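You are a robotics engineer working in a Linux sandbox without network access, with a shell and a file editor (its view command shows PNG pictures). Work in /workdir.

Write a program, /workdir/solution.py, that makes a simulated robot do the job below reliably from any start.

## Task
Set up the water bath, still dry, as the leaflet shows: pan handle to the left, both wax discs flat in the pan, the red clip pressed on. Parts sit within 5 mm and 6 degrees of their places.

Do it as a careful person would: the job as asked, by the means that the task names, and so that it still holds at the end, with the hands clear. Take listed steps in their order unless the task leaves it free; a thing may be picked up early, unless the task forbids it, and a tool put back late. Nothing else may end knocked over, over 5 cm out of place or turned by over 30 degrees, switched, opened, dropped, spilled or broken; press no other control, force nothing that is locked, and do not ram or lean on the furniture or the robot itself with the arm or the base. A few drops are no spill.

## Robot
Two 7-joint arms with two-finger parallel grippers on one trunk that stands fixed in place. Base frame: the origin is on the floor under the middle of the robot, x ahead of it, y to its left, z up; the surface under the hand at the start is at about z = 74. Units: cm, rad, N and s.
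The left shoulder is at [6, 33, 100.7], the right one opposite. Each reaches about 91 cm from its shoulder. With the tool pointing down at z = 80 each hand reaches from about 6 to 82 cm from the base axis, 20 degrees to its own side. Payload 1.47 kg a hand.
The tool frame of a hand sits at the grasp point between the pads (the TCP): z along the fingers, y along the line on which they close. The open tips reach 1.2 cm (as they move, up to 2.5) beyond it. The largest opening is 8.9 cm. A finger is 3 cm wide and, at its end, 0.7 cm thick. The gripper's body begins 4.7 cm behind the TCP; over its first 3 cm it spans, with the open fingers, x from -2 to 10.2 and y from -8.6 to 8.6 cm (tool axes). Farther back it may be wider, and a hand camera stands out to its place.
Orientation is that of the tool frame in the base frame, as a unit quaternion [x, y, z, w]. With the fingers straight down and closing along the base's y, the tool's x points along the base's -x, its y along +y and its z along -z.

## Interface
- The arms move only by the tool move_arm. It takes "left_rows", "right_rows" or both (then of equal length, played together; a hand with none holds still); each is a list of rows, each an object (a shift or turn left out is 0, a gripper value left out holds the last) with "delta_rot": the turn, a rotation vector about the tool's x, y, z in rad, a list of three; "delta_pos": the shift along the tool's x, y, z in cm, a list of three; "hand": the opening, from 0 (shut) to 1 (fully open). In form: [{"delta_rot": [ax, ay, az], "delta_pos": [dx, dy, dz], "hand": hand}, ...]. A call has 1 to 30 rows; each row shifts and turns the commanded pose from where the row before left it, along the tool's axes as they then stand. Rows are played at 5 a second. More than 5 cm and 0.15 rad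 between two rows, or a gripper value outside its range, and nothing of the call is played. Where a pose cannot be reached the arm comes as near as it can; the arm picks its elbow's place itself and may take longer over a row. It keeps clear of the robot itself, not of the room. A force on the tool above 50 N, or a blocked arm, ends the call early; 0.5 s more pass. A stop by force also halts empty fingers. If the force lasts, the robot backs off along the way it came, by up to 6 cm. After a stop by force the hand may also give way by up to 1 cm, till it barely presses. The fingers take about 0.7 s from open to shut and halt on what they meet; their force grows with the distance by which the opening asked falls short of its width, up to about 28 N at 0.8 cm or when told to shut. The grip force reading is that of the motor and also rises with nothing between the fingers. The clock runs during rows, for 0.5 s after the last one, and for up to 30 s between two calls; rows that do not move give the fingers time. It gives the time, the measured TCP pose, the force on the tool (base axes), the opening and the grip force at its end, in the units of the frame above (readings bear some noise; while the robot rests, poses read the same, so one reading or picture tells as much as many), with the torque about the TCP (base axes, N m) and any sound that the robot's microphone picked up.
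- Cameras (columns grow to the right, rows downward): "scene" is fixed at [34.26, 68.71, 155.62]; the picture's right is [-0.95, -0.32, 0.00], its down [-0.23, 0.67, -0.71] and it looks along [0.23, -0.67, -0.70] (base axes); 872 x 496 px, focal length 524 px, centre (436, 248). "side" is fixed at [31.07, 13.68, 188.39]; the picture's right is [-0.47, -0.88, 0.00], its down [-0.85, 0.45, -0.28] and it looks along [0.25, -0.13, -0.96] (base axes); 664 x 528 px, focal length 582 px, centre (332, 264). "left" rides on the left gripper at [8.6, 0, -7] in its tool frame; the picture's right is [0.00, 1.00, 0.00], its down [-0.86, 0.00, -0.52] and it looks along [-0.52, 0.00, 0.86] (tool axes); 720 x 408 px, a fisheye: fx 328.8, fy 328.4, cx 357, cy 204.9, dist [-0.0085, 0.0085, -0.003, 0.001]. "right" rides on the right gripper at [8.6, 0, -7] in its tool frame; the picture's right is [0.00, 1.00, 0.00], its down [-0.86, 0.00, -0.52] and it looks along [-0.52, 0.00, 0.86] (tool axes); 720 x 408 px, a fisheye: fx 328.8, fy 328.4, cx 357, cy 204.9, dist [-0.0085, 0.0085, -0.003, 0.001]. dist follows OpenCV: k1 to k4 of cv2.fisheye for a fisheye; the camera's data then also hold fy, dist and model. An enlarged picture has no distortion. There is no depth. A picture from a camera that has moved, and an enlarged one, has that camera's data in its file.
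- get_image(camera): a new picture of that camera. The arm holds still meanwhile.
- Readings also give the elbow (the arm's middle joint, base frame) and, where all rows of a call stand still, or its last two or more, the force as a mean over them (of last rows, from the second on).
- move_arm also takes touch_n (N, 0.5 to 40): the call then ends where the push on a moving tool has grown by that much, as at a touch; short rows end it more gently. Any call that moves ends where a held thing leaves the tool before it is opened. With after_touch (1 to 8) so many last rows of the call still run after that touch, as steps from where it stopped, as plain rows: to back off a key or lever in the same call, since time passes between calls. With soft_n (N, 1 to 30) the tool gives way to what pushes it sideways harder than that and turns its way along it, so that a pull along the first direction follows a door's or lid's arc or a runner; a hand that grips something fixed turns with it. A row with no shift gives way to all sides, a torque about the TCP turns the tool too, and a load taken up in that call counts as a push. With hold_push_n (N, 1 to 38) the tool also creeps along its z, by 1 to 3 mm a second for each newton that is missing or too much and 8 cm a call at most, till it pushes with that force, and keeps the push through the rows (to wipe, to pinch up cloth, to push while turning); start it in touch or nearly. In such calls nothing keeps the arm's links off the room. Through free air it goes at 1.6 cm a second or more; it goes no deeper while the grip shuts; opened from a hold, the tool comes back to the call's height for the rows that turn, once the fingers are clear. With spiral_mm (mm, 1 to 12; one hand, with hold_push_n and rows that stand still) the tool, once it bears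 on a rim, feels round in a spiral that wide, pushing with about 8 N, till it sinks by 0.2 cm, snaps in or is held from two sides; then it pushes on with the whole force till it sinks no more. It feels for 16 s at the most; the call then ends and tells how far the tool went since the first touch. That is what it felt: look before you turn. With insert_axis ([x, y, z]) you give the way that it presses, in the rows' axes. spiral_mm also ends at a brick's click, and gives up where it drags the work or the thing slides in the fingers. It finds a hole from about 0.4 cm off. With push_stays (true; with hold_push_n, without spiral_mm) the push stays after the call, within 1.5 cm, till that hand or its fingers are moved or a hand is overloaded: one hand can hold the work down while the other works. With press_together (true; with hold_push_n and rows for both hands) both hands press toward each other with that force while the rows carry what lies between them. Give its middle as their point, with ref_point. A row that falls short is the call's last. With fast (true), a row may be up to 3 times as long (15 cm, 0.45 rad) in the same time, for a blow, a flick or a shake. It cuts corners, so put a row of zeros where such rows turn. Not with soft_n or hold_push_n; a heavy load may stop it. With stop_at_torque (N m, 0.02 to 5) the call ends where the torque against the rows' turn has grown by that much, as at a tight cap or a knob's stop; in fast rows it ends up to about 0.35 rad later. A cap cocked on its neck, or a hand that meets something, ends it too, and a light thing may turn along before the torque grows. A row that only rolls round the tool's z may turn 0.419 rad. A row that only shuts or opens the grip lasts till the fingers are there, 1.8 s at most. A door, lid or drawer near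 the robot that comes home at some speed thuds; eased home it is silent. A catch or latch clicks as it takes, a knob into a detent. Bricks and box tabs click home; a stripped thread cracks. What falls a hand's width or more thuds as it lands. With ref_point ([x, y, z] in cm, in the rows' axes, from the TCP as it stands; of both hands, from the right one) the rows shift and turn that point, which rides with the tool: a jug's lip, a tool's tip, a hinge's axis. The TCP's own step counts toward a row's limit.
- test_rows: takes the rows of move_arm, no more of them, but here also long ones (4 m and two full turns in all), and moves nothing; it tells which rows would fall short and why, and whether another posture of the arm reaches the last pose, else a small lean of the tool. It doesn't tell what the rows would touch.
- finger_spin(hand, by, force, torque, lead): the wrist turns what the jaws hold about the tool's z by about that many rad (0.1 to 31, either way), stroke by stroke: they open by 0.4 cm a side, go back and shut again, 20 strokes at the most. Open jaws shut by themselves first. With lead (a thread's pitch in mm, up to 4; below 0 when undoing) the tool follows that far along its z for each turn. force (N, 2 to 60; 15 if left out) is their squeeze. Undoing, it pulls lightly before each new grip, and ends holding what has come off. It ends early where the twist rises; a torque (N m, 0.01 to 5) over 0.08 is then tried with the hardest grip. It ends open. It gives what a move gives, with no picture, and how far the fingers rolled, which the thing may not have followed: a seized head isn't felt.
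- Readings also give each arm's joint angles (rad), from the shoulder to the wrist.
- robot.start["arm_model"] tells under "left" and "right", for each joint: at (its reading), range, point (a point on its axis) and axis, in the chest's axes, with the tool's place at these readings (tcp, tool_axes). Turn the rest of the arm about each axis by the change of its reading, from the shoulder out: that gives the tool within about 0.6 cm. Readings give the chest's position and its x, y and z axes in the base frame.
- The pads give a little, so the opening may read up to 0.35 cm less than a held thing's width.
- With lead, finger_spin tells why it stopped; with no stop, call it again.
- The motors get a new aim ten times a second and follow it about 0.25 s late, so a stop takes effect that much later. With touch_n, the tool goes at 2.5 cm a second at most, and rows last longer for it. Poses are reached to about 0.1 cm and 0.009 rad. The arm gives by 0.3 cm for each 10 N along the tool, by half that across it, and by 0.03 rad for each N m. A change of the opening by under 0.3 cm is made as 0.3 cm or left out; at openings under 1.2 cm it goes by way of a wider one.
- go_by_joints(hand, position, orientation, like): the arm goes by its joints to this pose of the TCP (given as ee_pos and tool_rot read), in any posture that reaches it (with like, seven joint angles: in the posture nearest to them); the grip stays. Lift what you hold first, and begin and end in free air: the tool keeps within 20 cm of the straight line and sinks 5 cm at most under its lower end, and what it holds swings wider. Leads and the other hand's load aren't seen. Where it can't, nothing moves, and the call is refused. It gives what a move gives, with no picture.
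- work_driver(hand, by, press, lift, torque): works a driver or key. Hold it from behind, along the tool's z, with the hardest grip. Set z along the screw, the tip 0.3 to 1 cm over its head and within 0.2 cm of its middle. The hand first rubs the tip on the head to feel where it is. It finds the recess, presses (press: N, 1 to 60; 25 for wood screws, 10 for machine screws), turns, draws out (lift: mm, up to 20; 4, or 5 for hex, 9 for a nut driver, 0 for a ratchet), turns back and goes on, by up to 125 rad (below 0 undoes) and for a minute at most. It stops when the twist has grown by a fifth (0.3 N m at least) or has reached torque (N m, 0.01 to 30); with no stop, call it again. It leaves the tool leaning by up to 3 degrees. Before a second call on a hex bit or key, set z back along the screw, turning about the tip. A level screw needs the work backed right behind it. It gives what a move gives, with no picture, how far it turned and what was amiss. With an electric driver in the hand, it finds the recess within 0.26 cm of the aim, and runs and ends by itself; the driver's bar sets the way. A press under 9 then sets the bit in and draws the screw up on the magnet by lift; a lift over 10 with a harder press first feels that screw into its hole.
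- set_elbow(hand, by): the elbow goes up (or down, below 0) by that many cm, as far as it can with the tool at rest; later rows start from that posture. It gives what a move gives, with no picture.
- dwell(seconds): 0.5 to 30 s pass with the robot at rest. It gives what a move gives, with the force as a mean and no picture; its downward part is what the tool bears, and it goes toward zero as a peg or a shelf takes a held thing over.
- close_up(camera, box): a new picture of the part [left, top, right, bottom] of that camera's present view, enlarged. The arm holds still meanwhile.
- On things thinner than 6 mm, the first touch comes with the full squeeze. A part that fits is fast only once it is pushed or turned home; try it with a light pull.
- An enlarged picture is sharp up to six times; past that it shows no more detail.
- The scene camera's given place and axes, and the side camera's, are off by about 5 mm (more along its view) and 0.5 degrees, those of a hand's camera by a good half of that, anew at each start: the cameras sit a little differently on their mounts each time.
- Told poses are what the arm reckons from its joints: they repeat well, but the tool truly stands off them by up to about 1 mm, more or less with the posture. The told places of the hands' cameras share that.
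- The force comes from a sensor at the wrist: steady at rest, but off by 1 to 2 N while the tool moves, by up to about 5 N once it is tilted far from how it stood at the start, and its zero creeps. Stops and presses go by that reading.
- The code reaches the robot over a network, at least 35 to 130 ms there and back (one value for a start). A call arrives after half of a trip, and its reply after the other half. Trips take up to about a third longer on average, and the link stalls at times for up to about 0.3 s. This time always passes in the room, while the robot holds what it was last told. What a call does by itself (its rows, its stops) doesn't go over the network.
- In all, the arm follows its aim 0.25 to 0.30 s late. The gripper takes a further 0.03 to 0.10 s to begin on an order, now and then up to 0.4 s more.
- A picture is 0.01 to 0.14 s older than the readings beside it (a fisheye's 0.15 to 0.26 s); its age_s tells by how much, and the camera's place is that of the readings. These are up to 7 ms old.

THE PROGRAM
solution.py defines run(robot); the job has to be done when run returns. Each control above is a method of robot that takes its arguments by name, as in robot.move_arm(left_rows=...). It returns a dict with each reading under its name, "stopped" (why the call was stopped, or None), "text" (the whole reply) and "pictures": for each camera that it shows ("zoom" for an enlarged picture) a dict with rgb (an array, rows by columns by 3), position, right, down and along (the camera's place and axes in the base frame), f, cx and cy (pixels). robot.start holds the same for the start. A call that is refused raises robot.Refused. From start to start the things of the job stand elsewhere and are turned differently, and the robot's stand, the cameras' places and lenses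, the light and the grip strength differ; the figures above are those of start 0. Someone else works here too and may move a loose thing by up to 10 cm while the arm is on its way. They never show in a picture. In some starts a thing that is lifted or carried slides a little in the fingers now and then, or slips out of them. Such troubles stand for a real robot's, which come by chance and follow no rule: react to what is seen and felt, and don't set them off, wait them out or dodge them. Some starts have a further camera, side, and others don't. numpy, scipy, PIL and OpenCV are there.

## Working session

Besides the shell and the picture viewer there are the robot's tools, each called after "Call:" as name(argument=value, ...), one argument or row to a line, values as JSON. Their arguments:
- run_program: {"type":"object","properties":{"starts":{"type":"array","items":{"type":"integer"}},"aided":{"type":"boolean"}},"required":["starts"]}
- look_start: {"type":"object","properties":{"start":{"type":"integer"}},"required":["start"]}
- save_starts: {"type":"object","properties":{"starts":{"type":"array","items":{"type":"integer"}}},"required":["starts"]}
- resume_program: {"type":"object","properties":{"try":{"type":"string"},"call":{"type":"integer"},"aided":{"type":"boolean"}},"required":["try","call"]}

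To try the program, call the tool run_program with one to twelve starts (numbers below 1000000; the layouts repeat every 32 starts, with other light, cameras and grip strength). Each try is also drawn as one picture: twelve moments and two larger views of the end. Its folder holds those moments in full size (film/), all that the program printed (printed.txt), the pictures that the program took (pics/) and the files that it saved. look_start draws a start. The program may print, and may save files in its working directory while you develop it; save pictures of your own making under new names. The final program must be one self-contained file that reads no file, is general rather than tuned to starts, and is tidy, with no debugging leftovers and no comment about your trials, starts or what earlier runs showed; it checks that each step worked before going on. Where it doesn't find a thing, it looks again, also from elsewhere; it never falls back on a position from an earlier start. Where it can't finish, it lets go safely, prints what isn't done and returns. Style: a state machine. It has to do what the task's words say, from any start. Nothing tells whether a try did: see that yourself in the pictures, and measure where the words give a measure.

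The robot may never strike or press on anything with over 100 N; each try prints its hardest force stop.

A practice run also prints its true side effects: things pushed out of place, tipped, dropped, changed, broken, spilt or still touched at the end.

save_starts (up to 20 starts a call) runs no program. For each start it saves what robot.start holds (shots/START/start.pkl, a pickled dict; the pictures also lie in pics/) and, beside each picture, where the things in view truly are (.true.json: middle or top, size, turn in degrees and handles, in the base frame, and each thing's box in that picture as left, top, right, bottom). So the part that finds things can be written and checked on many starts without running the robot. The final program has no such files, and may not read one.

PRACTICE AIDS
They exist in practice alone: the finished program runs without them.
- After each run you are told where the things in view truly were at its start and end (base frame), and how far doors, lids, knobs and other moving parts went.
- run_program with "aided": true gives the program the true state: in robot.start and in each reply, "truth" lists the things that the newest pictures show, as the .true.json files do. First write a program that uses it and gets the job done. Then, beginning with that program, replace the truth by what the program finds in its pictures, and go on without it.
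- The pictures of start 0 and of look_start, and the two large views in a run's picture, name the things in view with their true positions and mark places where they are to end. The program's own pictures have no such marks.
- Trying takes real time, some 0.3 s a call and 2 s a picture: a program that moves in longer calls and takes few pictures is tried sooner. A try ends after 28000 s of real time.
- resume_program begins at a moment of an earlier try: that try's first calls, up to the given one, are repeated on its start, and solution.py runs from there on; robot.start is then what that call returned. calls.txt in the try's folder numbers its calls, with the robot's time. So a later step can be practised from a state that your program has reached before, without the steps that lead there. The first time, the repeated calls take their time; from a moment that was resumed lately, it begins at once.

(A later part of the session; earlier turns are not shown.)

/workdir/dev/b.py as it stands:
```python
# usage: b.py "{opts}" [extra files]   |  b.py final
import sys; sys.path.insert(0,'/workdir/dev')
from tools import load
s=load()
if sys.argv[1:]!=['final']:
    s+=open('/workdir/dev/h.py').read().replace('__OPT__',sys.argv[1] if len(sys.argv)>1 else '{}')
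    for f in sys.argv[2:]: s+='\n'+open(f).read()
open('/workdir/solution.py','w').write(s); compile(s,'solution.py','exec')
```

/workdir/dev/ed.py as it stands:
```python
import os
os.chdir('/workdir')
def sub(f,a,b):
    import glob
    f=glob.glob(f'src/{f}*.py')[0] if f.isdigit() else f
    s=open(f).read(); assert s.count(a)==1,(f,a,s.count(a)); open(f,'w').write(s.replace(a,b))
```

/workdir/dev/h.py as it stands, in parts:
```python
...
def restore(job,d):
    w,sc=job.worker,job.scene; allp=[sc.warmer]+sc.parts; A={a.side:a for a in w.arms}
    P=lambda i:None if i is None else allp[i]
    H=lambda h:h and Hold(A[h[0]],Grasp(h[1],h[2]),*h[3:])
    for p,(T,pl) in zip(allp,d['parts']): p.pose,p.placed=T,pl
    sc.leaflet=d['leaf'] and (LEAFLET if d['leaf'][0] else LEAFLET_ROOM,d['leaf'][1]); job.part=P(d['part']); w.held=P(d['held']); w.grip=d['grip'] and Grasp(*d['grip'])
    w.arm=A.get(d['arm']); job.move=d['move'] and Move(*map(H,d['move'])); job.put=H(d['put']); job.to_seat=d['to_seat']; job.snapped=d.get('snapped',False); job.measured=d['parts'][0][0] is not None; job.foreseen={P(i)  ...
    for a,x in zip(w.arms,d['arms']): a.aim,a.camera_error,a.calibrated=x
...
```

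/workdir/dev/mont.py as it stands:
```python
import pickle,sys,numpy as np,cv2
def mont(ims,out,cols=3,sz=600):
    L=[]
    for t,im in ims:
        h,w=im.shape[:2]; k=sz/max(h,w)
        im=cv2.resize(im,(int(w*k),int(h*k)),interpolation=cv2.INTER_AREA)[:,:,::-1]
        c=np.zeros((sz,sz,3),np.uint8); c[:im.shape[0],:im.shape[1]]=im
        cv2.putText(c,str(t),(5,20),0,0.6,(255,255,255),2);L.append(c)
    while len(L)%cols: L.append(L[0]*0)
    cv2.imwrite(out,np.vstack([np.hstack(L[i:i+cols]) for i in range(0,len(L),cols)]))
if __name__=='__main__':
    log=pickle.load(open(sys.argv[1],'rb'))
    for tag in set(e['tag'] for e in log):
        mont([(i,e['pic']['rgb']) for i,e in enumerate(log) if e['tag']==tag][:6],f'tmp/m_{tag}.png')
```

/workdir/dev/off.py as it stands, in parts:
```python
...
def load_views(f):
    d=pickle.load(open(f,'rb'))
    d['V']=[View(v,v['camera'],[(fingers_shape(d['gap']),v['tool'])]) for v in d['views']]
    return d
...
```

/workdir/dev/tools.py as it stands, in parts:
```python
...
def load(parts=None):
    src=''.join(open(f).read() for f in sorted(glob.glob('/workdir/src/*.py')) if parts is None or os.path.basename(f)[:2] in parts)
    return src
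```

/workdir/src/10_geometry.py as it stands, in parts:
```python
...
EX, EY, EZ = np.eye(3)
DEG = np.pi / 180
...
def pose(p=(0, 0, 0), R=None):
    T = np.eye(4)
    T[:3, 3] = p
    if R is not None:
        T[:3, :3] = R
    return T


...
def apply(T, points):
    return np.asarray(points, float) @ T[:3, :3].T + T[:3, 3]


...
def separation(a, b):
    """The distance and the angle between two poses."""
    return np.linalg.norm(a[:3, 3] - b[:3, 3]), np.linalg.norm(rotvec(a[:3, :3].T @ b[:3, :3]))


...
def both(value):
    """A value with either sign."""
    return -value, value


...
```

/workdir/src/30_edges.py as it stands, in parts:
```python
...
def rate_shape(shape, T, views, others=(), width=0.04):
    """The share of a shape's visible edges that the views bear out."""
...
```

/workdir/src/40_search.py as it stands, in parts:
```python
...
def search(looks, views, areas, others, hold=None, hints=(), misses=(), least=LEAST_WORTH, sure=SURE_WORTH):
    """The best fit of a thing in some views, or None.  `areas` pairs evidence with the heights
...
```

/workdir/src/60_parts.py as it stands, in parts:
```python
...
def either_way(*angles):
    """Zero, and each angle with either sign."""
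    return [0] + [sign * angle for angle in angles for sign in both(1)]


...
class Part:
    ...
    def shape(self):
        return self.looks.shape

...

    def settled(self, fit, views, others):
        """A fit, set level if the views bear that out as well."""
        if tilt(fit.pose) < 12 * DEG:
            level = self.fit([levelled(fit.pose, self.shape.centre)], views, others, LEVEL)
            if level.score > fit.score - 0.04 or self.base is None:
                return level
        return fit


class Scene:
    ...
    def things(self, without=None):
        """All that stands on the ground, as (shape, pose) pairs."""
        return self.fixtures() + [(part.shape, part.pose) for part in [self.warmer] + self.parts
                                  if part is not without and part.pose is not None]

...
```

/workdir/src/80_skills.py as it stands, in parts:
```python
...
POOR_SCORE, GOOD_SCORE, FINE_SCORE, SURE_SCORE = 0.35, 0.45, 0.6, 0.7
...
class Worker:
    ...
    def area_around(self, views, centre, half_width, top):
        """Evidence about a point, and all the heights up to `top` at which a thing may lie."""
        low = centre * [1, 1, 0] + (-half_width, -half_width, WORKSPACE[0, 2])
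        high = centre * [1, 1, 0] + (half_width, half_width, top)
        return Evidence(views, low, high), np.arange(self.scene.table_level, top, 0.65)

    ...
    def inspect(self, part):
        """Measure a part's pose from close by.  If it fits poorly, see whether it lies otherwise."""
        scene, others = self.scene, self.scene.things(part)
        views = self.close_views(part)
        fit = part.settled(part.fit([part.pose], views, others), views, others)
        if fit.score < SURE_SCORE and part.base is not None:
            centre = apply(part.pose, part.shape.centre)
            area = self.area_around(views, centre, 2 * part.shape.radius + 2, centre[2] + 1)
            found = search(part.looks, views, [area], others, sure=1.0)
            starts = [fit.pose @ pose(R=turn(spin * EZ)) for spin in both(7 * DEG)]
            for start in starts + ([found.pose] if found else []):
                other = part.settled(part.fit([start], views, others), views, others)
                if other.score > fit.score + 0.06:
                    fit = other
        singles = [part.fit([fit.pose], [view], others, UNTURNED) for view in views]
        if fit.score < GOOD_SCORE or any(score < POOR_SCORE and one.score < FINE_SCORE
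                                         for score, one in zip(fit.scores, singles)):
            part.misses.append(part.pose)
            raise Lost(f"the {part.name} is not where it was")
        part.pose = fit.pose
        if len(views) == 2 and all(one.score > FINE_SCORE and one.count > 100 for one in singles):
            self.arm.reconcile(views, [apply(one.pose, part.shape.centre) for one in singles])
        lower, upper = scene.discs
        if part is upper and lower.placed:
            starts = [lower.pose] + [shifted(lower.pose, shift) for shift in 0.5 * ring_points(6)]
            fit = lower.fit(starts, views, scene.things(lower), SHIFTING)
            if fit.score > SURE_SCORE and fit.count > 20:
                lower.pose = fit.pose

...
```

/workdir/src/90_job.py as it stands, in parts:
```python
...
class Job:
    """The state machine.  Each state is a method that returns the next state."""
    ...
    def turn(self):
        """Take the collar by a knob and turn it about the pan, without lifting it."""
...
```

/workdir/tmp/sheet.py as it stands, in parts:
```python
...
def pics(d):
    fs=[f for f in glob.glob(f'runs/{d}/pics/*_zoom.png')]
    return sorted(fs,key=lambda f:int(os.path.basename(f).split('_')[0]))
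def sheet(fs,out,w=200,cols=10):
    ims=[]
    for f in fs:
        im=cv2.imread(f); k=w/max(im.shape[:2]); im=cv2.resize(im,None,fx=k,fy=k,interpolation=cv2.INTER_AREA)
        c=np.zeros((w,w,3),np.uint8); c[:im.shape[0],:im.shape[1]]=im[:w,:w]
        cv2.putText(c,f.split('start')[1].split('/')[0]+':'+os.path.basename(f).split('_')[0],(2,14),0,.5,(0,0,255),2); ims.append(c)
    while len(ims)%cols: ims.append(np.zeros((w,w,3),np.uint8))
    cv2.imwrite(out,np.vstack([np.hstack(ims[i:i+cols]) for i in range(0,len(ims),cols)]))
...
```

```bash
cd /workdir && python3 - <<'E'
import sys; sys.path.insert(0,'dev')
from ed import sub
sub('60','''    def settled(self, fit, views, others):''','''    def better_spins(self, T, views, others):
        """The pose close to T, if any, whose turn about its axis the views bear out better.  A fit
        to a part that is mostly round may not find it."""
        spun = [T @ pose(R=turn(spin * DEG * EZ)) for spin in either_way(*range(3, 25, 3))]
        scores = [rate_shape(self.shape, start, views, others, 0.1).score for start in spun]
        return [spun[np.argmax(scores)]] * int(np.argmax(scores) > 0)

    def settled(self, fit, views, others):''')
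sub('80','''        """Measure a part's pose from close by.  If it fits poorly, see whether it lies otherwise."""''',
'''        """Measure a part's pose from close by.  See whether it is turned a little further, and if
        it fits poorly, whether it lies otherwise."""''')
sub('80','''        if fit.score < SURE_SCORE and part.base is not None:
            centre = apply(part.pose, part.shape.centre)
            area = self.area_around(views, centre, 2 * part.shape.radius + 2, centre[2] + 1)
            found = search(part.looks, views, [area], others, sure=1.0)
            starts = [fit.pose @ pose(R=turn(spin * EZ)) for spin in both(7 * DEG)]
            for start in starts + ([found.pose] if found else []):
                other = part.settled(part.fit([start], views, others), views, others)
                if other.score > fit.score + 0.06:
                    fit = other
''','''        starts = part.better_spins(fit.pose, views, others) if part.looks.core else []
        if fit.score < SURE_SCORE and part.base is not None:
            centre = apply(part.pose, part.shape.centre)
            area = self.area_around(views, centre, 2 * part.shape.radius + 2, centre[2] + 1)
            found = search(part.looks, views, [area], others, sure=1.0)
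            starts += [fit.pose @ pose(R=turn(spin * EZ)) for spin in both(7 * DEG)] + ([found.pose] if found else [])
        for start in starts:
            other = part.settled(part.fit([start], views, others), views, others)
            if other.score > fit.score + 0.06:
                fit = other
''')
E
cat dev/h.py; ls runs/075_start238 | head; ls runs/075_start238/pics | head -20; cat src/50_arm.py | sed -n 1,241p
```

```text
# ---- development harness
import pickle,time as _t,os,traceback
np.set_printoptions(precision=2,suppress=True,linewidth=170)
OPT=__OPT__
_log=open('dev.txt','w'); _jl=open('joints.txt','w')
def D(*a): print(*a,file=_log,flush=True)
def heading(T): return np.arctan2(T[1,0],T[0,0])
def vec(T): return np.r_[T[:3,3],rotvec(T[:3,:3])/DEG]
class Rec:
    def __init__(s,r): s._r=r; s.start=r.start; s.Refused=r.Refused; s.n=0; s.clock=0; s.truth=None; s.views=[]
    def __getattr__(s,n):
        f=getattr(s._r,n)
        def g(**k):
            r=f(**k); s.n+=1; s.clock=r.get('clock',s.clock)
            if r.get('truth'): s.truth=r['truth']
            if n in('move_arm','go_by_joints'):
                side='left' if 'left_rows' in k or k.get('hand')=='left' else 'right'; print(s.n,side,*r[side+'_ee_pos'],*r[side+'_tool_rot'],*r[side+'_joint angles'],*r[side+'_elbow'],r[side+'_finger_gap'],*r[side+'_contact_force'],file=_jl,flush=True)
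            snd=[l for l in r['text'].split('\n') if l.startswith('heard')]
            if r.get('stopped') or snd:
                side='left' if 'left_rows' in k else 'right'
                D(f'   #{s.n} {n} stop:',(r.get('stopped') or '').replace('the force on the tool changed by as much as was asked; the commanded pose now lies on the row\'s line, as far along as the tool got','touch'),snd,np.array(r.get(side+'_contact_force',[])))
            return r
        return g
_fit=fit_shape; FITS=[]
def fit_shape(shape,start,views,others=(),*a,**k):
    f=_fit(shape,start,views,others,*a,**k); FITS.append((shape,start,views,others,f)); del FITS[:-40]; return f
def overlay(v,shape,T,others,out=420):
    px=project_edges(shape.edges[visible_edges(shape,T,v,others)],T,v)[1]; k=out/max(v.size)
    im=np.clip(cv2.resize(v.rgb,None,fx=k,fy=k,interpolation=cv2.INTER_AREA)*1.3,0,255).astype(np.uint8)
    for u in (px+.5)*k-.5: cv2.circle(im,(int(u[0]*16),int(u[1]*16)),12,(0,255,0),-1,cv2.LINE_AA,4)
    c=np.zeros((out,out,3),np.uint8); c[:im.shape[0],:im.shape[1]]=im[:out,:out]; return c[:,:,::-1]
def traced(cls,name):
    f=getattr(cls,name)
    def g(self,*a,**k):
        global DEPTH
        if not DEPTH: FITS.clear()
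        DEPTH+=1; part=a[0] if a and name!='measure_grip' else self.held; before=part.pose; grip=self.grip
        try: return f(self,*a,**k)
        finally:
            DEPTH-=1; mine=[x for x in FITS if x[0] is part.shape]; n=ROBOT.n
            if mine:
                sh,st,vs,oth,ft=min(mine,key=lambda x:separation(x[4].pose,part.pose)[0]) if part.pose is not before else max(mine,key=lambda x:x[4].score)
                ch=vec(inverse(grip.tool)@self.grip.tool) if name=='measure_grip' else np.r_[part.pose[:3,3]-before[:3,3],rotvec(part.pose[:3,:3]@before[:3,:3].T)/DEG]
                D(f'  #{n} {name} {part.name}',round(float(ft.score),2),np.array(ft.scores),ft.count,'d',ch,'at',part.pose[:3,3],f'tilt {tilt(ft.pose)/DEG:.1f} hd {heading(part.pose)/DEG:.1f}')
                cv2.imwrite(f'v{n:03d}_{name[:4]}_{part.name[:5].strip()}.jpg',np.hstack([overlay(v,sh,ft.pose,oth) for v in vs]))
                if OPT.get('views'): pickle.dump(dict(part=part.name,start=st,pose=ft.pose,views=[dict(rgb=v.rgb,f=v.f,cx=v.centre[0]+.5,cy=v.centre[1]+.5,camera=v.camera,tool=v.covers[0][1]) for v in vs],gap=self.arm.gap,scene=snap(JOB)),open(f'v{n:03d}_{name[:4]}_{part.name[:5].strip()}.pkl','wb'))
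    setattr(cls,name,g)
DEPTH=0
_mv=Arm.move
def move(a,targets,*x,**k):
    r=_mv(a,targets,*x,**k)
    if not r: print('   miss',a.tool[:3,3]-a.aim[:3,3],rotvec(a.tool[:3,:3]@a.aim[:3,:3].T)/DEG,file=_jl,flush=True)
    return r
Arm.move=move
for _n in('inspect','glance','measure_grip'): traced(Worker,_n)
_w=Worker.watch
def watch(self):
    FITS.clear(); part=self.held; b0=part.base.pose; p0=self.arm.tool@inverse(self.grip.tool)
    try: return _w(self)
    finally:
        ims=[]
        for p,T0_ in((part,p0),(part.base,b0)):
            mine=[x for x in FITS if x[0] is p.shape]
            if mine and mine[0][2]:
                sh,st,vs,oth,ft=min(mine,key=lambda x:separation(x[4].pose,p.pose)[0])
                D(f'  #{ROBOT.n} watch {p.name}',round(float(ft.score),2),np.array(ft.scores),ft.count,'d',np.r_[ft.pose[:3,3]-T0_[:3,3],rotvec(ft.pose[:3,:3]@T0_[:3,:3].T)/DEG],[v.eye.round(0) for v in vs] if p is part else '')
                ims.append(np.hstack([overlay(v,sh,ft.pose,oth) for v in vs]))
        if ims:
            cv2.imwrite(f'v{ROBOT.n:03d}_watch_{part.name[:5].strip()}.jpg',np.vstack(ims))
            if OPT.get('views'): pickle.dump(dict(part=part.name,start=p0,base=b0,hand=self.arm.tool,hgap=self.arm.gap,views=[dict(rgb=v.rgb,f=v.f,cx=v.centre[0]+.5,cy=v.centre[1]+.5,camera=v.camera,tool=v.covers[0][1]) for v in vs],gap=FULL_GAP,scene=snap(JOB)),open(f'v{ROBOT.n:03d}_watch.pkl','wb'))
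Worker.watch=watch
_fp=Worker.find_parts
def find_parts(self,views,least):
    before=snap(JOB); r=_fp(self,views,least)
    if not r: pickle.dump(dict(views=[dict(rgb=v.rgb,f=v.f,cx=v.centre[0]+.5,cy=v.centre[1]+.5,camera=v.camera,tool=v.covers[0][1]) for v in views],gap=FULL_GAP,scene=before,start=START),open(f'survey{ROBOT.n:03d}.pkl','wb'))
    return r
Worker.find_parts=find_parts
def snap(job):
    w,sc=job.worker,job.scene; allp=[sc.warmer]+sc.parts
    ix=lambda p:None if p is None else allp.index(p)
    H=lambda h:h and (h.arm.side,h.grasp.tool,h.grasp.width,h.place,h.gap,h.standoff,h.cost)
    return dict(parts=[(p.pose,p.placed) for p in allp],leaf=sc.leaflet and (sc.leaflet[0] is LEAFLET,sc.leaflet[1]),part=ix(job.part),held=ix(w.held),grip=w.grip and (w.grip.tool,w.grip.width),
      arm=w.arm and w.arm.side,arms=[(a.aim,a.camera_error,a.calibrated) for a in w.arms],move=job.move and (H(job.move.pick),H(job.move.put)),put=H(job.put),to_seat=job.to_seat,snapped=job.snapped,foreseen=[ix(p) for p in job.foreseen])
def restore(job,d):
    w,sc=job.worker,job.scene; allp=[sc.warmer]+sc.parts; A={a.side:a for a in w.arms}
    P=lambda i:None if i is None else allp[i]
    H=lambda h:h and Hold(A[h[0]],Grasp(h[1],h[2]),*h[3:])
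    for p,(T,pl) in zip(allp,d['parts']): p.pose,p.placed=T,pl
    sc.leaflet=d['leaf'] and (LEAFLET if d['leaf'][0] else LEAFLET_ROOM,d['leaf'][1]); job.part=P(d['part']); w.held=P(d['held']); w.grip=d['grip'] and Grasp(*d['grip'])
    w.arm=A.get(d['arm']); job.move=d['move'] and Move(*map(H,d['move'])); job.put=H(d['put']); job.to_seat=d['to_seat']; job.snapped=d.get('snapped',False); job.measured=d['parts'][0][0] is not None; job.foreseen={P(i) for i in d['foreseen']}
    for a,x in zip(w.arms,d['arms']): a.aim,a.camera_error,a.calibrated=x
def hdesc(h): return f"{h.arm.side[0]} w{h.grasp.width} g{h.gap:.1f} c{h.cost:.1f} sl{angle_between(h.tool[:3,2],-EZ)/DEG:.0f} at{h.tool[:3,3]} cam{np.arctan2(h.tool[1,0],h.tool[0,0])/DEG:.0f}"
def staged(state):
    f=getattr(Job,state.name.lower())
    def g(self):
        pickle.dump(dict(snap(self),state=state.name,start=START),open(f's{ROBOT.n:03d}_{state.name}.pkl','wb'))
        D(f'#{ROBOT.n} t{ROBOT.clock:.0f} w{_t.time()-T0:.0f} cpu{_t.process_time():.0f} {state.name} {self.part.name if self.part else ""}')
        if OPT.get('until')==(state.name,self.part and self.part.name): return State.FINISH
        try: r=f(self)
        except Exception as e: isinstance(e,(Trouble,ROBOT.Refused)) or D(traceback.format_exc()); D('  !!',repr(e),[(a.joints,a.aim[:3,3]) for a in self.worker.arms if a is self.worker.arm]); raise
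        if state is State.PLAN and self.move: D('  plan',self.to_seat,round(self.move.cost,1),hdesc(self.move.pick),'->',hdesc(self.move.put))
        if state is State.SURVEY: D('  leaf',self.scene.leaflet[0] is LEAFLET,'cal',[(a.calibrated,vec(a.camera_error)) for a in self.worker.arms],[p.name for p in self.scene.parts if p.pose is None])
        if state is State.CHECK and r is not State.PLAN: D('  err',(inverse(self.scene.seat(self.part))@self.part.pose)[:3,3],np.array(self.part.errors(self.scene.seat(self.part)))/[1,DEG])
        if state is State.FINISH: D('  * FINAL',*[f"{p.name[:3]}:{p.errors(self.scene.seat(p))[0]:.2f}/{p.errors(self.scene.seat(p))[1]/DEG:.1f}" if p.placed else p.name[:3]+':NO' for p in self.scene.parts])
        return r
    setattr(Job,state.name.lower(),g)
def run(robot):
    global ROBOT,JOB,START,T0
    T0=_t.time(); ROBOT=Rec(robot); state=State.START
    d=OPT.get('resume') and pickle.load(open(OPT['resume'],'rb'))
    START=d['start'] if d else dict({k:v for k,v in robot.start.items() if k not in('pictures','truth')},pictures={s:dict(robot.start['pictures'][s],rgb=np.zeros(robot.start['pictures'][s]['rgb'].shape[:2]+(0,))) for s in('left','right')})
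    ROBOT.start=START; JOB=Job(ROBOT)
    if d:
        ROBOT.n=int(os.path.basename(OPT['resume'])[1:].split('_')[0]); restore(JOB,d); state=State[OPT.get('state',d['state'])]
        r=robot.start if 'left_ee_pos' in robot.start else ROBOT.dwell(seconds=.5)
        for a in JOB.worker.arms: a.reading=r
    globals().update(OPT.get('set',{}))
    for s in State:
        staged(s)
    if 'setup' in globals(): setup(JOB)
    try: (experiment(JOB) if 'experiment' in globals() else JOB.run(state))
    except Exception: D(traceback.format_exc()); print(traceback.format_exc()[-600:])
    D(f'end #{ROBOT.n} t{ROBOT.clock:.0f} w{_t.time()-T0:.0f}')
calls.txt
dev.txt
film
film.png
joints.txt
pics
printed.txt
s465_REVIEW.pkl
s491_CHOOSE.pkl
s491_TURN.pkl
425_zoom.json
425_zoom.png
429_zoom.json
429_zoom.png
433_zoom.json
433_zoom.png
436_zoom.json
436_zoom.png
439_zoom.json
439_zoom.png
442_zoom.json
442_zoom.png
445_zoom.json
445_zoom.png
448_zoom.json
448_zoom.png
455_zoom.json
455_zoom.png
462_zoom.json
462_zoom.png

# ---------------------------------------------------------------------------------------------
# Arms
# ---------------------------------------------------------------------------------------------

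MOUNT_SHIFTS = list(itertools.product((-0.5, 0, 0.5), (-0.5, 0, 0.5), (-0.9, 0, 0.9)))
FINGER_BLUR = (0.3, 0.2, 0.1, 0.05, 0.03, 0.02, 0.015)


class Trouble(Exception):
    """A step did not go as planned."""


def tool_down(yaw, lean=0.0):
    """Fingers down and the camera on the side `yaw`, then leant so that they point that way."""
    return turn(yaw * EZ) @ turn(-lean * EY) @ np.diag([1.0, -1, -1])


def camera_over(eye, R):
    """The tool pose with the axes R whose camera is at a point."""
    return pose(eye - R @ CAMERA_MOUNT[:3, 3], R)


class Chain:
    """An arm's joints, to tell beforehand what it can reach.  All works on stacks of poses."""

    SPARE, LEAST_ELBOW_BEND, MOST_FOREARM_ROLL, LEAST_WRIST_BEND = 0.22, 0.78, 2.0, 0.25

    def __init__(self, model, chest, tool):
        self.rest, self.tool = np.array(model["at"]), tool
        self.points = apply(chest, model["point"])
        self.axes = unit(model["axis"]) @ chest[:3, :3].T
        self.low, self.high = np.transpose(np.add(model["range"], [self.SPARE, -self.SPARE]))
        self.low[3:6] = self.LEAST_ELBOW_BEND, -self.MOST_FOREARM_ROLL, self.LEAST_WRIST_BEND
        self.high[4] = self.MOST_FOREARM_ROLL

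    def forward(self, joints):
        """Tool poses, and the joints' axes and points."""
        R, p = np.tile(np.eye(3), (len(joints), 1, 1)), np.zeros((len(joints), 3))
        axes, points = [], []
        for axis, point, angle in zip(self.axes, self.points, (joints - self.rest).T):
            axes.append(R @ axis)
            points.append(R @ point + p)
            R = R @ turn(np.outer(angle, axis))
            p = points[-1] - R @ point
        moved = np.tile(np.eye(4), (len(joints), 1, 1))
        moved[:, :3, :3], moved[:, :3, 3] = R, p
        return moved @ self.tool, np.stack(axes, axis=1), np.stack(points, axis=1)

    def solve(self, targets, seed=None, slack=0.2):
        """Joint angles for tool poses, and which of the poses are in easy reach."""
        targets = np.asarray(targets)
        joints = self._guess(targets) if seed is None else np.array(seed, float)
        for _ in range(18):
            tools, axes, points = self.forward(joints)
            twist = rotvec(targets[:, :3, :3] @ tools[:, :3, :3].transpose(0, 2, 1))
            miss = np.hstack([targets[:, :3, 3] - tools[:, :3, 3], 25 * twist])
            rates = np.concatenate([np.cross(axes, tools[:, None, :3, 3] - points), 25 * axes], 2)
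            ease = -joints * [0, 0, 0.3, 0, 0.05, 0, 0]
            rest = miss - np.einsum("nj,njk->nk", ease, rates)
            pull = np.linalg.solve(rates.transpose(0, 2, 1) @ rates + np.eye(6), rest[..., None])
            step = ease + (rates @ pull)[..., 0]
            joints += step / np.maximum(1, np.abs(step).max(axis=1, keepdims=True) / 0.5)
            joints[:, :6] = np.clip(joints[:, :6], self.low[:6], self.high[:6])
        if seed is None:
            joints[:, 6] = wrap(joints[:, 6])
        return joints, (np.linalg.norm(miss, axis=1) < slack) & (np.abs(joints[:, 6]) < self.high[6] + slack / 10)

    def _guess(self, targets):
        wrist = targets[:, :3, 3] - 25 * targets[:, :3, 2] - self.points[0]
        joints = np.tile([0, 0.2, 0, 1.8, 0, 1.2, 0], (len(targets), 1)).astype(float)
        joints[:, 0] = np.arctan2(wrist[:, 1], wrist[:, 0]) * self.axes[0, 2]
        tools, axes, _ = self.forward(joints)
        twist = rotvec(targets[:, :3, :3] @ tools[:, :3, :3].transpose(0, 2, 1))
        joints[:, 6] = np.sum(twist * axes[:, 6], axis=1)
        return joints

    def strain(self, joints):
        """A cost for postures near the limits of reach, or with the upper arm leaning back."""
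        excess = [0.05 - joints[:, 1], 1.15 - joints[:, 3], np.abs(joints[:, 4]) - 0.9,
                  0.6 - joints[:, 5], np.abs(joints[:, 6]) - 2.3]
        return np.array([2, 3, 0.5, 2, 2]) @ np.maximum(excess, 0)


class Arm:
    """One arm with its readings and its camera."""

    def __init__(self, robot, side):
        self.robot, self.side, self.reading = robot, side, robot.start
        chest = pose(robot.start["chest position"], np.transpose(robot.start["chest axes"]))
        self.chain = Chain(robot.start["arm_model"][side], chest, self.tool)
        self.outward = np.sign(self.chain.points[0, 1])
        self.aim = self.seen_tool = self.tool
        self.lens = robot.start["pictures"][side]
        self.camera_error, self.calibrated = np.eye(4), False
        self.camera_doubt = (0.2 * DEG) ** 2 * np.eye(3)
        self.heard = ""
        self.parking = pose((56, 50 * self.outward, 111), tool_down(0))

    def read(self, name):
        return np.array(self.reading[f"{self.side}_{name}"], float)

    @property
    def tool(self):
        return pose(self.read("ee_pos"), Rotation.from_quat(self.read("tool_rot")).as_matrix())

    @property
    def gap(self):
        return float(self.read("finger_gap"))

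    @property
    def joints(self):
        return self.read("joint angles")

    @property
    def push(self):
        """The force with which the tool bears down."""
        return self.read("contact_force")[2]

    def rows_to(self, targets, step, turn_step):
        """Rows that lead the commanded pose through the targets, with the pose after each.  The robot
        takes shifts in whole tenths of a millimetre, so each row makes up for the rounding of the last."""
        rows, poses, last = [], [], self.aim
        for target in targets:
            distance, angle = separation(last, target)
            count, first = int(max(distance / step, angle / turn_step)) + 1, last
            for k in range(1, count + 1):
                change = inverse(last) @ blend(first, target, k / count)
                shift, twist = change[:3, 3].round(2), rotvec(change[:3, :3]).round(4)
                last = last @ pose(shift, turn(twist))
                rows.append({"delta_pos": shift.tolist(), "delta_rot": twist.tolist()})
                poses.append(last)
        return rows, poses

    def play(self, rows, **options):
        """One call of move_arm.  Returns why it stopped early, or None."""
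        self.reading = self.robot.move_arm(**{self.side + "_rows": rows}, **options)
        self.heard += str(self.reading.get("heard") or "")
        return self.reading["stopped"]

    def move(self, targets, step=3.5, turn_step=0.13, gap=None, **options):
        """Go through the target poses; the fingers narrow to `gap` first, or widen to it last.
        Returns why the arm stopped early, or None."""
        rows, poses = self.rows_to(targets, step, turn_step)
        if gap is not None:
            rows[0 if gap < self.gap else -1]["hand"] = float(np.clip(gap / FULL_GAP, 0, 1))
        for first in range(0, len(rows), 30):
            stopped = self.play(rows[first:first + 30], **options)
            self.aim = self.tool if stopped else poses[first:first + 30][-1]
            if stopped:
                return stopped
        return None

    def follow(self, path, **options):
        """Go through poses in free air, and make sure of having arrived."""
        stopped = self.move(path, **options)
        if stopped:
            raise Trouble(f"the {self.side} arm {stopped}")
        miss = separation(self.tool, path[-1])[0]
        if miss > 0.25:
            self.rest()
        if miss > 1.0:
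            raise Trouble(f"the {self.side} arm fell short")

    def set_gap(self, gap):
        self.play([{"hand": float(np.clip(gap / FULL_GAP, 0, 1))}])

    def squeeze(self, width):
        """Close the fingers firmly on a thing of some width.  Returns whether anything holds them apart."""
        asked = max(width - 1.0, 0.0)
        self.set_gap(asked)
        return self.gap > asked + 0.1

    def rest(self, seconds=0.5):
        """Stand still, and go on from where the tool has truly come to."""
        self.reading = self.robot.dwell(seconds=seconds)
        self.aim = self.tool

    @property
    def swivel(self):
        """How far the elbow has wandered from standing upright."""
        return abs(self.joints[2])

    def raise_elbow(self):
        self.reading = self.robot.set_elbow(hand=self.side, by=15)
        self.aim = self.tool

    def go_by_joints(self, target):
        joints = self.chain.solve([target])[0][0]
        self.reading = self.robot.go_by_joints(
            hand=self.side, position=target[:3, 3].tolist(),
            orientation=Rotation.from_matrix(target[:3, :3]).as_quat().tolist(),
            like=joints.tolist())
        self.aim = target

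    def look(self, points=None):
        """A close-up of some points of the base frame, or of the middle of the camera's view."""
        self.rest()
        size = np.array(self.lens["rgb"].shape[1::-1])
        middle, half = size / 2, size[1] / 2
        if points is not None:
            local = apply(inverse(self.tool @ CAMERA_MOUNT), points)
            spread = self.lens["f"] * angle_between(local, EZ)[:, None] * unit(local[:, :2])
            pixels = np.clip(spread + [self.lens["cx"], self.lens["cy"]], 0, size)
            half = np.clip(np.ptp(pixels, axis=0).max() / 2 + 10, 40, half)
            middle = np.clip((pixels.min(axis=0) + pixels.max(axis=0)) / 2, half, size - half)
        corners = np.concatenate([middle - half, middle + half])
        picture = self.robot.close_up(camera=self.side, box=[int(c) for c in corners])["pictures"]["zoom"]
        axes = np.transpose([picture[name] for name in ("right", "down", "along")])
        told = pose(picture["position"], Rotation.from_matrix(axes).as_matrix())
        self.seen_tool = told @ inverse(CAMERA_MOUNT)
        return View(picture, told @ self.camera_error, [(fingers_shape(self.gap), self.seen_tool)])

    def calibrate(self):
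        """Find how the camera truly sits on its mount from where it sees the fingers."""
        errors = []
        for gap in (6.5, 3.0):
            self.set_gap(gap)
            view = self.look(apply(self.tool, box_corners(both(1.6), both(gap / 2 + 1.6), (-2.5, finger_reach(gap)))))
            fingers, tool = view.covers.pop()
            starts = [shifted(tool, view.camera[:3, :3] @ shift) for shift in MOUNT_SHIFTS]
            fit = max((fit_shape(fingers, start, [view], blur=FINGER_BLUR, hold=ON_MOUNT) for start in starts),
                      key=lambda fit: fit.score)
            if fit.score > 0.5:
                errors.append(inverse(view.camera) @ tool @ inverse(fit.pose) @ view.camera)
        self.calibrated = len(errors) == 2 and separation(*errors)[0] < 0.12
        if errors:
            self.camera_error = self.camera_error @ blend(errors[0], errors[-1], 0.5)

    def reconcile(self, views, points):
        """Two views have put one thing at two points.  Turn the camera about the fingers, where it
        is known best, so that such views agree better (a step of a Kalman filter)."""
        fingers = inverse(CAMERA_MOUNT)[:3, 3]
        first, second = (np.cross(view.camera[:3, :3].T, point - apply(view.camera, fingers)).T
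                         for view, point in zip(views, points))
        rates, sights = first - second, unit([point - view.eye for view, point in zip(views, points)])
        noise = 0.07 ** 2 * np.eye(3) + 0.1 ** 2 * sights.T @ sights
        gain = self.camera_doubt @ rates.T @ np.linalg.inv(rates @ self.camera_doubt @ rates.T + noise)
        self.camera_doubt = self.camera_doubt - gain @ rates @ self.camera_doubt
        step = np.concatenate([np.zeros(3), gain @ (points[1] - points[0])])
        self.camera_error = self.camera_error @ nudged(np.eye(4), step, fingers)
```

```bash
cd /workdir && find runs -name 'v*_insp_*.pkl' | sed 's/.*_insp_//' | sort | uniq -c; find runs -name 'v*_insp_*.pkl' | cut -d/ -f2 | cut -c1-3 | sort | uniq -c | tr '\n' ' '; ls dev tmp | head -150; cat dev/tools.py; nproc
```

```text
     36 clip.pkl
     55 colla.pkl
     23 lower.pkl
     54 pan.pkl
     20 pot.pkl
     38 therm.pkl
     19 trive.pkl
     53 upper.pkl
      9 warme.pkl
     11 025       2 026       6 029      90 030       6 035     187 036       5 037 dev:
acc.py
b.py
ba.py
ba0.py
ba1.py
base.py
build.py
cal2.py
cal3.py
cal4.py
cal5.py
cal6.py
cal7.py
clipstat.py
colstat.py
ed.py
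fin.py
h.py
lib.py
missst.py
models0.py
mont.py
off.py
ortho.py
ov.py
pads.py
pan177.py
pancol.py
rec.py
resid.py
s.py
sim.py
simdrop.py
t1.py
t10.py
t11.py
t12.py
t13.py
t14.py
t2.py
t3.py
t4.py
t5.py
t6.py
t7.py
t8.py
t9.py
tools.py
why.py
worth.py
x1.py
x2.py
x3.py
x_aim.py
x_block.py
x_contact.py
x_drop.py
x_fault.py
x_sag.py
x_survey.py

tmp:
a.jpg
a.png
a.py
a1.py
a2.py
a3.py
b.png
ba0.pkl
ba1.pkl
c180.png
cal1.py
cal2.pkl
cal2.py
cal2_old.pkl
chk066.py
dbg1.py
dbg2.py
dbg3.py
dbg4.py
dev.txt
drop_clip.txt
drop_clip1.pkl
drop_clip104.pkl
drop_clip105.pkl
drop_clip107.pkl
drop_clip109.pkl
drop_clip11.pkl
drop_clip111.pkl
drop_clip112.pkl
drop_clip113.pkl
drop_clip121.pkl
drop_clip123.pkl
drop_clip125.pkl
drop_clip129.pkl
drop_clip13.pkl
drop_clip15.pkl
drop_clip20.pkl
drop_clip214.pkl
drop_clip227.pkl
drop_clip229.pkl
drop_clip233.pkl
drop_clip27.pkl
drop_clip32.pkl
drop_clip34.pkl
drop_clip47.pkl
drop_clip5.pkl
drop_clip50.pkl
drop_clip53.pkl
drop_clip9.pkl
drop_therm.txt
drop_upper.txt
drop_upper1.pkl
drop_upper11.pkl
drop_upper12.pkl
drop_upper13.pkl
drop_upper16.pkl
drop_upper26.pkl
drop_upper27.pkl
drop_upper31.pkl
drop_upper5.pkl
drop_upper9.pkl
e1.py
e2.py
e3.py
e4.py
e5.py
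e6.py
e7.py
e8.py
final_060.py
final_066.py
joints.txt
leaf.png
m.png
m1.png
m2.png
m_block.png
m_clip.png
m_collar.png
m_disc.png
m_fingleft.png
m_fingleftz.png
m_fingright.png
m_fingrightz.png
m_grip.png
m_held.png
m_heldz.png
import sys,glob,pickle,os
def load(parts=None):
    src=''.join(open(f).read() for f in sorted(glob.glob('/workdir/src/*.py')) if parts is None or os.path.basename(f)[:2] in parts)
    return src
2
```

```bash
cd /workdir && python3 dev/b.py "dict(resume='/workdir/runs/070_start238/s464_REVIEW.pkl',views=1)" dev/x_aim.py && cat dev/x_aim.py
```

```text
def setup(job):
    r=ROBOT.dwell(seconds=.5)
    for a in job.worker.arms: a.reading=r; a.aim=a.tool
    job.worker.arm=job.worker.arms[1]
```

Call:
resume_program(
  try="069_start238",
  call=372,
)

```text
start 238: the program ran to its end; ended at 969 s after 145 calls; force stops 0; side effects: none; picture: runs/076_start238/film.png
truly, at the start (base frame, cm): enamel pot middle [69.5, 31.5, 78.3], turned 0.0 degrees; trivet middle [45.9, 29.6, 76.1], turned 106.0 degrees; steam collar middle [69.3, -33.9, 76.7], turned -155.0 degrees; melting pan middle [52.5, -22.2, 80.4], turned -90.0 degrees; wax disc middle [45.2, 18.3, 75.8], turned 159.0 degrees; wax disc middle [63.0, 17.5, 76.1], turned -90.0 degrees; dial thermometer middle [53.1, -8.5, 77.2], turned 12.0 degrees; thermometer clip middle [61.4, -9.9, 76.4], turned -110.0 degrees; wax warmer middle [62.4, 3.0, 78.2], turned -90.0 degrees; yellow work board middle [62.0, 3.0, 76.9], turned -90.0 degrees
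truly, at the end (base frame, cm): enamel pot middle [63.0, 2.8, 84.1], turned 90.0 degrees; steam collar middle [63.1, 2.9, 87.8], turned -90.0 degrees; melting pan middle [63.2, 7.7, 88.2], turned -94.0 degrees; wax disc middle [62.9, 3.0, 85.9], turned 10.0 degrees; wax disc middle [62.8, 2.8, 84.3], turned 162.0 degrees; dial thermometer middle [62.8, 0.1, 91.7], turned 64.0 degrees; thermometer clip middle [62.7, -0.8, 92.8], turned -95.0 degrees
The water bath is set up.
```

```bash
cd /workdir && cat dev/off.py; head -50 dev/acc.py
```

```text
from lib import *
from types import SimpleNamespace as NS
_h=open('/workdir/dev/h.py').read()
exec(_h[_h.index('def snap'):_h.index('def staged')])
def load_job(f):
    d=pickle.load(open(f,'rb')); job=Job(NS(start=d['start'],Refused=Exception)); restore(job,d)
    for a in job.worker.arms:
        q=a.chain.solve([a.aim])[0][0]
        a.reading=dict(a.reading,**{a.side+'_ee_pos':a.aim[:3,3],a.side+'_tool_rot':Rotation.from_matrix(a.aim[:3,:3]).as_quat(),a.side+'_joint angles':q})
    return job
def load_views(f):
    d=pickle.load(open(f,'rb'))
    d['V']=[View(v,v['camera'],[(fingers_shape(d['gap']),v['tool'])]) for v in d['views']]
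    return d
def pic_views(run,names,job,gap=8.88):
    out=[]
    for n in names:
        j=json.load(open(f'{run}/pics/{n:03d}_zoom.json')); j['rgb']=cv2.imread(f'{run}/pics/{n:03d}_zoom.png')[:,:,::-1].copy()
        T=told(j); tool=T@inverse(CAMERA_MOUNT)
        arm=job.worker.arms[0 if j.get('side',None)=='left' or (j.get('side') is None and n in LEFTS) else 1]
        out.append(View(j,T@arm.camera_error,[(fingers_shape(gap),tool)]))
    return out
LEFTS=set()
import sys,glob; sys.path.insert(0,'/workdir/dev')
from off import *
T=[];B=[];W=[]
for l in open('tmp/truth.txt'):
    w=l.split(); v=np.array(w[2:],float).reshape(-1,2)
    if sys.argv[1:] and w[0] not in sys.argv[1:]: continue
    sc=load_job(glob.glob(f'runs/{w[0]}_start{w[1]}/s*_FINISH.pkl')[0]).scene
    nom=v[0]+[[0,0],[0,0],[0,4.87],[0,0],[0,0],[0,-3.67]]
    b=np.array([sc.pot.pose[:2,3],sc.collar.pose[:2,3],apply(sc.pan.pose,(-4.87,0,5))[:2],sc.discs[0].pose[:2,3],sc.discs[1].pose[:2,3],sc.clip.pose[:2,3]])
    T.append(v[1:]-nom); B.append(b-v[1:]); W.append(sc.warmer.pose[:2,3]-v[0])
    print(w[1],'Werr',W[-1].round(2),'true',np.linalg.norm(T[-1],axis=1).round(2),'belief-true',np.linalg.norm(B[-1],axis=1).round(2))
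T,B,W=map(np.array,(T,B,W))
print('warmer',W.mean(0),W.std(0))
for i,n in enumerate('pot collar pan lower upper clip'.split()):
    P=T[:,i]+B[:,i]-W
    print(n,'true',T[:,i].mean(0).round(2),T[:,i].std(0).round(2),'belief-true',B[:,i].mean(0).round(2),B[:,i].std(0).round(2),'believed err',P.mean(0).round(2),P.std(0).round(2))
```

```bash
cd /workdir && cat runs/076_start238/dev.txt | cut -c1-170; cat dev/lib.py
```

```text
#465 t707 w1 cpu0 REVIEW clip
  #472 inspect collar 0.86 [0.86 0.87] 330 d [  0.06  -0.15   0.02  -0.    -0.   -10.22] at [63.11  2.85 86.44] tilt 0.0 hd 79.6
  #479 inspect pan 0.76 [0.75 0.77] 830 d [ 0.   -0.08  0.04  0.   -0.   -1.44] at [63.06  2.86 83.27] tilt 0.0 hd -91.3
  #485 inspect upper wax disc 0.8 [0.81 0.8 ] 228 d [0.01 0.04 0.19 0.   0.   0.  ] at [63.09  2.94 85.2 ] tilt 0.0 hd 30.0
  #491 inspect clip 0.85 [0.84 0.86] 411 d [ 0.03 -0.03 -0.1  -0.    0.   -0.71] at [63.01 -0.84 91.82] tilt 0.0 hd -92.0
#491 t742 w37 cpu6 CHOOSE clip
#491 t742 w37 cpu6 TURN collar
#504 t767 w68 cpu6 REVIEW collar
  #511 inspect collar 0.89 [0.9  0.88] 311 d [-0.06 -0.02  0.07  0.   -0.23  0.53] at [63.    2.8  86.42] tilt 0.0 hd 90.2
  #517 inspect pan 0.72 [0.68 0.75] 849 d [-0.08 -0.01 -0.17 -0.    0.   -0.02] at [62.98  2.85 83.1 ] tilt 0.0 hd -91.3
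  #523 inspect upper wax disc 0.78 [0.78 0.78] 244 d [-0.04  0.1   0.07 -0.   -0.    0.  ] at [63.05  3.05 85.27] tilt 0.0 hd 30.0
  #529 inspect clip 0.84 [0.86 0.8 ] 432 d [ 0.06  0.06  0.16  0.   -0.   -0.3 ] at [62.96 -0.76 91.91] tilt 0.0 hd -91.6
#529 t805 w106 cpu12 CHOOSE collar
#529 t805 w106 cpu12 CHECK thermometer
  #537 inspect thermometer 0.72 [0.69 0.75] 366 d [-0.02 -0.01  0.11 -0.89 -0.19 -0.11] at [ 53.42 -11.78  77.31] tilt 90.2 hd -169.0
#537 t824 w121 cpu13 PLAN thermometer
  plan True 1.6 r w3.78 g5.4 c0.2 sl37 at[ 53.88 -12.58  78.72] cam94 -> r w3.78 g4.5 c0.7 sl55 at[63.32 -1.33 95.99] cam-77
#537 t824 w121 cpu13 PICK thermometer
  #541 glance thermometer 0.77 [0.77] 172 d [ 0.   -0.03  0.    0.   -0.    0.2 ] at [ 53.42 -11.81  77.31] tilt 90.2 hd -168.8
  #548 measure_grip thermometer 0.86 [0.86] 151 d [ 0.11  0.01 -0.15  0.1   0.13 -0.14] at [ 55.07 -14.9   81.93] tilt 90.1 hd -168.7
#548 t845 w144 cpu14 CARRY thermometer
  #551 measure_grip thermometer 0.91 [0.91] 152 d [ 0.02 -0.   -0.02 -0.    0.05  0.01] at [ 63.06   0.07 103.21] tilt 0.2 hd 103.4
  #553 glance clip 0.83 [0.83] 174 d [ 0.08 -0.11 -0.   -0.    0.   -0.  ] at [63.04 -0.87 91.91] tilt 0.0 hd -91.6
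#554 t857 w161 cpu15 ALIGN thermometer
  #562 watch thermometer 0.72 [0.8  0.63] 318 d [-0.08  0.05 -0.04  0.57  0.11 -0.  ] [array([ 63.,  19., 108.]), array([ 54.,  15., 112.])]
  #562 watch clip 0.68 [0.71 0.66] 425 d [-0.13  0.14 -0.    0.   -0.   -0.24] 
#565 t883 w196 cpu16 PLACE thermometer
   #568 move_arm stop: stopped in row 7 (right hand): touch [] [0.  1.  0.9]
#571 t901 w230 cpu16 CHECK thermometer
  #578 inspect thermometer 0.86 [0.87 0.85] 213 d [-0.14 -0.04 -0.01  0.17 -0.11  0.  ] at [62.8  -0.03 95.07] tilt 0.0 hd -46.9
  err [ 0.11 -0.14 -0.01] [0.17 0.  ]
#578 t915 w241 cpu17 CHOOSE thermometer
#578 t915 w241 cpu17 REVIEW thermometer
  #585 inspect collar 0.84 [0.82 0.86] 326 d [ 0.08  0.02  0.02  0.   -0.   -0.05] at [63.08  2.82 86.45] tilt 0.0 hd 90.1
  #592 inspect pan 0.77 [0.78 0.75] 794 d [-0.05 -0.09  0.09  0.    0.   -2.55] at [62.93  2.76 83.19] tilt 0.0 hd -93.8
  #598 inspect upper wax disc 0.77 [0.72 0.81] 237 d [-0.1  -0.16 -0.    0.    0.   -0.  ] at [62.95  2.89 85.27] tilt 0.0 hd 30.0
  #606 inspect thermometer 0.89 [0.92 0.87] 209 d [ 0.03  0.05  0.05  0.   -0.   -0.  ] at [62.77 -0.02 95.09] tilt 0.0 hd -93.8
#606 t960 w280 cpu22 CHOOSE thermometer
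#606 t960 w280 cpu22 FINISH thermometer
  * FINAL pot:0.01/0.2 tri:0.13/0.4 col:0.11/0.1 pan:0.23/3.8 low:0.22/0.0 upp:0.07/0.0 cli:0.00/0.0 the:0.06/0.0
end #609 t969 w286
import sys; sys.path.insert(0,'/workdir/dev')
from tools import *
from mont import mont
import time,json
exec(load())
np.set_printoptions(precision=3,suppress=True,linewidth=170)
def told(p): return pose(p['position'],Rotation.from_matrix(np.array([p['right'],p['down'],p['along']]).T).as_matrix())
def mkview(e,err=None):
    T=told(e['pic']); return View(e['pic'],T@(np.eye(4) if err is None else err[e['cam']]),[(fingers_shape(e['state'][e['cam']+'_finger_gap']),T@inverse(CAMERA_MOUNT))])
def overlay(v,items,others=(),crop=True,out=600,pad=30):
    px=[]
    for sh,T in items:
        i=visible_edges(sh,T,v,others); px.append(project_edges(sh.edges[i],T,v)[1])
    px=np.vstack(px)
    lo,hi=(px.min(0)-pad,px.max(0)+pad) if crop and len(px) else (np.zeros(2),v.size)
    k=out/max(hi-lo); M=np.array([[k,0,-k*lo[0]],[0,k,-k*lo[1]]])
    im=cv2.warpAffine(v.rgb,M,(out,out),flags=cv2.INTER_CUBIC); im=np.clip(im*1.3,0,255).astype(np.uint8)
    for u in (px-lo)*k: cv2.circle(im,(int(u[0]*16),int(u[1]*16)),16,(0,255,0),-1,cv2.LINE_AA,4)
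    return im
def vec(T): return np.r_[T[:3,3],rotvec(T[:3,:3])/DEG]
def calib(e):
    v=mkview(e); sh,T=v.covers.pop(); 
    f=fit_shape(sh,T,[v],blur=(.3,.2,.1,.05,.03,.02,.015),hold=np.diag([10,10,10,4e4,4e4,4e4]))
    return inverse(v.camera)@T@inverse(f.pose)@v.camera,f
def survey(k,run='008'):
    log=pickle.load(open(f'/workdir/runs/{run}_start{k}/log.pkl','rb'))
    err={e['cam']:calib(e)[0] for e in log if e['tag']=='fingers'}
    truth={(t['name'],tuple(t['centre'])):t for e in log for t in e['truth'] or []}
    tr={}
    for (n,c),t in truth.items():
        if not any(np.linalg.norm(np.subtract(c,u['centre']))<1 for u in tr.get(n,[])): tr.setdefault(n,[]).append(t)
    return [mkview(e,err) for e in log if e['tag']=='survey'],[mkview(e,err) for e in log if e['tag']=='leaflet'],tr
```

```bash
cd /workdir && cat > tmp/spin_test.py <<'E'
import sys,glob,time; sys.path.insert(0,'/workdir/dev')
from off import *
start=pickle.load(open(sorted(glob.glob('runs/076_start238/s*_FINISH.pkl'))[0],'rb'))['start']
n=0;ch=0;tt=0
for f in sorted(glob.glob('runs/03*/v*_insp_*.pkl')+glob.glob('runs/076*/v*_insp_*.pkl')):
    if not any(k in f for k in('colla','pot','trive','pan','warme')): continue
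    try:
        d=load_views(f); job=Job(NS(start=start,Refused=Exception)); restore(job,d['scene'])
    except Exception as e: print('skip',f,e); continue
    sc=job.scene; part=next(p for p in [sc.warmer]+sc.parts if p.name==d['part']); V=d['V']; oth=sc.things(part)
    fit=part.settled(part.fit([d['pose']],V,oth),V,oth)
    t=time.process_time(); st=part.better_spins(fit.pose,V,oth); tt+=time.process_time()-t; n+=1
    for s in st:
        o=part.settled(part.fit([s],V,oth),V,oth); ch+=1
        print(f[5:],round(fit.score,2),'->',round(o.score,2),'spin',round(separation(s,fit.pose)[1]/DEG,1),'ends',round(separation(o.pose,fit.pose)[1]/DEG,1),'TAKEN' if o.score>fit.score+.06 else '')
print(n,ch,tt/n)
E
timeout 560 python3 tmp/spin_test.py
```

```text
036_start8/v200_insp_pan.pkl 0.1 -> 0.11 spin 15.0 ends 14.8 
157 1 0.15813045662420405
```

```bash
cd /workdir && cat tmp/sheet.py; ls runs/069_start238/pics | grep png | tail -32 | tr '\n' ' '; sed -n 750,830p runs/069_start238/calls.txt | cut -c1-150
```

```text
import sys,glob,os,cv2,numpy as np,json
def pics(d):
    fs=[f for f in glob.glob(f'runs/{d}/pics/*_zoom.png')]
    return sorted(fs,key=lambda f:int(os.path.basename(f).split('_')[0]))
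def sheet(fs,out,w=200,cols=10):
    ims=[]
    for f in fs:
        im=cv2.imread(f); k=w/max(im.shape[:2]); im=cv2.resize(im,None,fx=k,fy=k,interpolation=cv2.INTER_AREA)
        c=np.zeros((w,w,3),np.uint8); c[:im.shape[0],:im.shape[1]]=im[:w,:w]
        cv2.putText(c,f.split('start')[1].split('/')[0]+':'+os.path.basename(f).split('_')[0],(2,14),0,.5,(0,0,255),2); ims.append(c)
    while len(ims)%cols: ims.append(np.zeros((w,w,3),np.uint8))
    cv2.imwrite(out,np.vstack([np.hstack(ims[i:i+cols]) for i in range(0,len(ims),cols)]))
if __name__=='__main__':
    for s in range(213,225):
        fs=pics(f'066_start{s}'); full=[]
        for i,f in enumerate(fs):
            j=json.load(open(f[:-4]+'.json')); full.append((i,j.get('f')))
        print(s,len(fs),[i for i,f in full if f and f<480])
819_zoom.png 822_zoom.png 826_zoom.png 833_zoom.png 836_zoom.png 838_zoom.png 841_zoom.png 843_zoom.png 847_zoom.png 850_zoom.png 855_zoom.png 859_zoom.png 870_zoom.png 873_zoom.png 877_zoom.png 881_zoom.png 885_zoom.png 889_zoom.png 892_zoom.png 895_zoom.png 900_zoom.png 904_zoom.png 910_zoom.png 918_zoom.png 925_zoom.png 928_zoom.png 931_zoom.png 934_zoom.png 937_zoom.png 940_zoom.png 943_zoom.png 946_zoom.png 750 1330.4 s dwell
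751 1333.1 s move_arm
752 1335.8 s move_arm
753 1336.8 s dwell
754 1336.9 s close_up
755 1338.9 s move_arm
756 1340.0 s dwell
757 1340.1 s close_up
758 1345.8 s move_arm
759 1346.9 s dwell
760 1348.4 s go_by_joints
761 1352.3 s move_arm
762 1353.4 s dwell
763 1353.4 s close_up
764 1358.8 s move_arm
765 1359.8 s dwell
766 1359.9 s close_up
767 1367.2 s move_arm
768 1368.1 s set_elbow
769 1369.1 s dwell
770 1369.2 s close_up
771 1370.1 s move_arm
772 1373.5 s move_arm
773 1375.5 s move_arm
774 1376.8 s move_arm
775 1378.8 s move_arm
776 1379.8 s dwell
777 1379.9 s close_up
778 1387.1 s move_arm
779 1388.1 s dwell
780 1388.2 s close_up
781 1389.8 s dwell
782 1389.8 s close_up
783 1391.0 s move_arm
784 1392.0 s dwell
785 1392.1 s close_up
786 1393.7 s dwell
787 1393.8 s close_up
788 1394.7 s move_arm
789 1398.9 s move_arm
790 1400.0 s dwell
791 1400.1 s close_up
792 1402.3 s move_arm
793 1403.3 s dwell
794 1403.4 s close_up
795 1408.5 s move_arm
796 1410.3 s move_arm
797 1414.3 s move_arm
798 1415.4 s dwell
799 1415.5 s close_up
800 1417.5 s move_arm
801 1418.6 s dwell
802 1418.7 s close_up
803 1423.6 s move_arm
804 1424.7 s move_arm
805 1431.3 s move_arm
806 1437.9 s move_arm
807 1439.6 s move_arm
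808 1440.4 s move_arm
809 1441.4 s move_arm
810 1443.2 s move_arm
811 1448.5 s move_arm
812 1449.6 s dwell
813 1449.7 s close_up
814 1451.8 s move_arm
815 1452.8 s dwell
816 1452.9 s close_up
817 1458.3 s move_arm
818 1459.2 s set_elbow
819 1460.2 s dwell
820 1460.3 s close_up
821 1463.0 s move_arm
822 1464.0 s set_elbow
823 1465.1 s dwell
824 1465.2 s close_up
825 1466.8 s move_arm
826 1468.0 s set_elbow
827 1469.0 s dwell
828 1469.1 s close_up
829 1475.6 s move_arm
830 1476.5 s set_elbow
```

```bash
cd /workdir && python3 - <<'E'
import sys; sys.path.insert(0,'tmp')
from sheet import *
fs=[f for f in pics('069_start238') if int(os.path.basename(f).split('_')[0]) in (796,799,809,812)]
sheet(fs,'tmp/a.png',w=400,cols=4); print(fs)
E
```

```text
['runs/069_start238/pics/796_zoom.png', 'runs/069_start238/pics/799_zoom.png', 'runs/069_start238/pics/809_zoom.png', 'runs/069_start238/pics/812_zoom.png']
```

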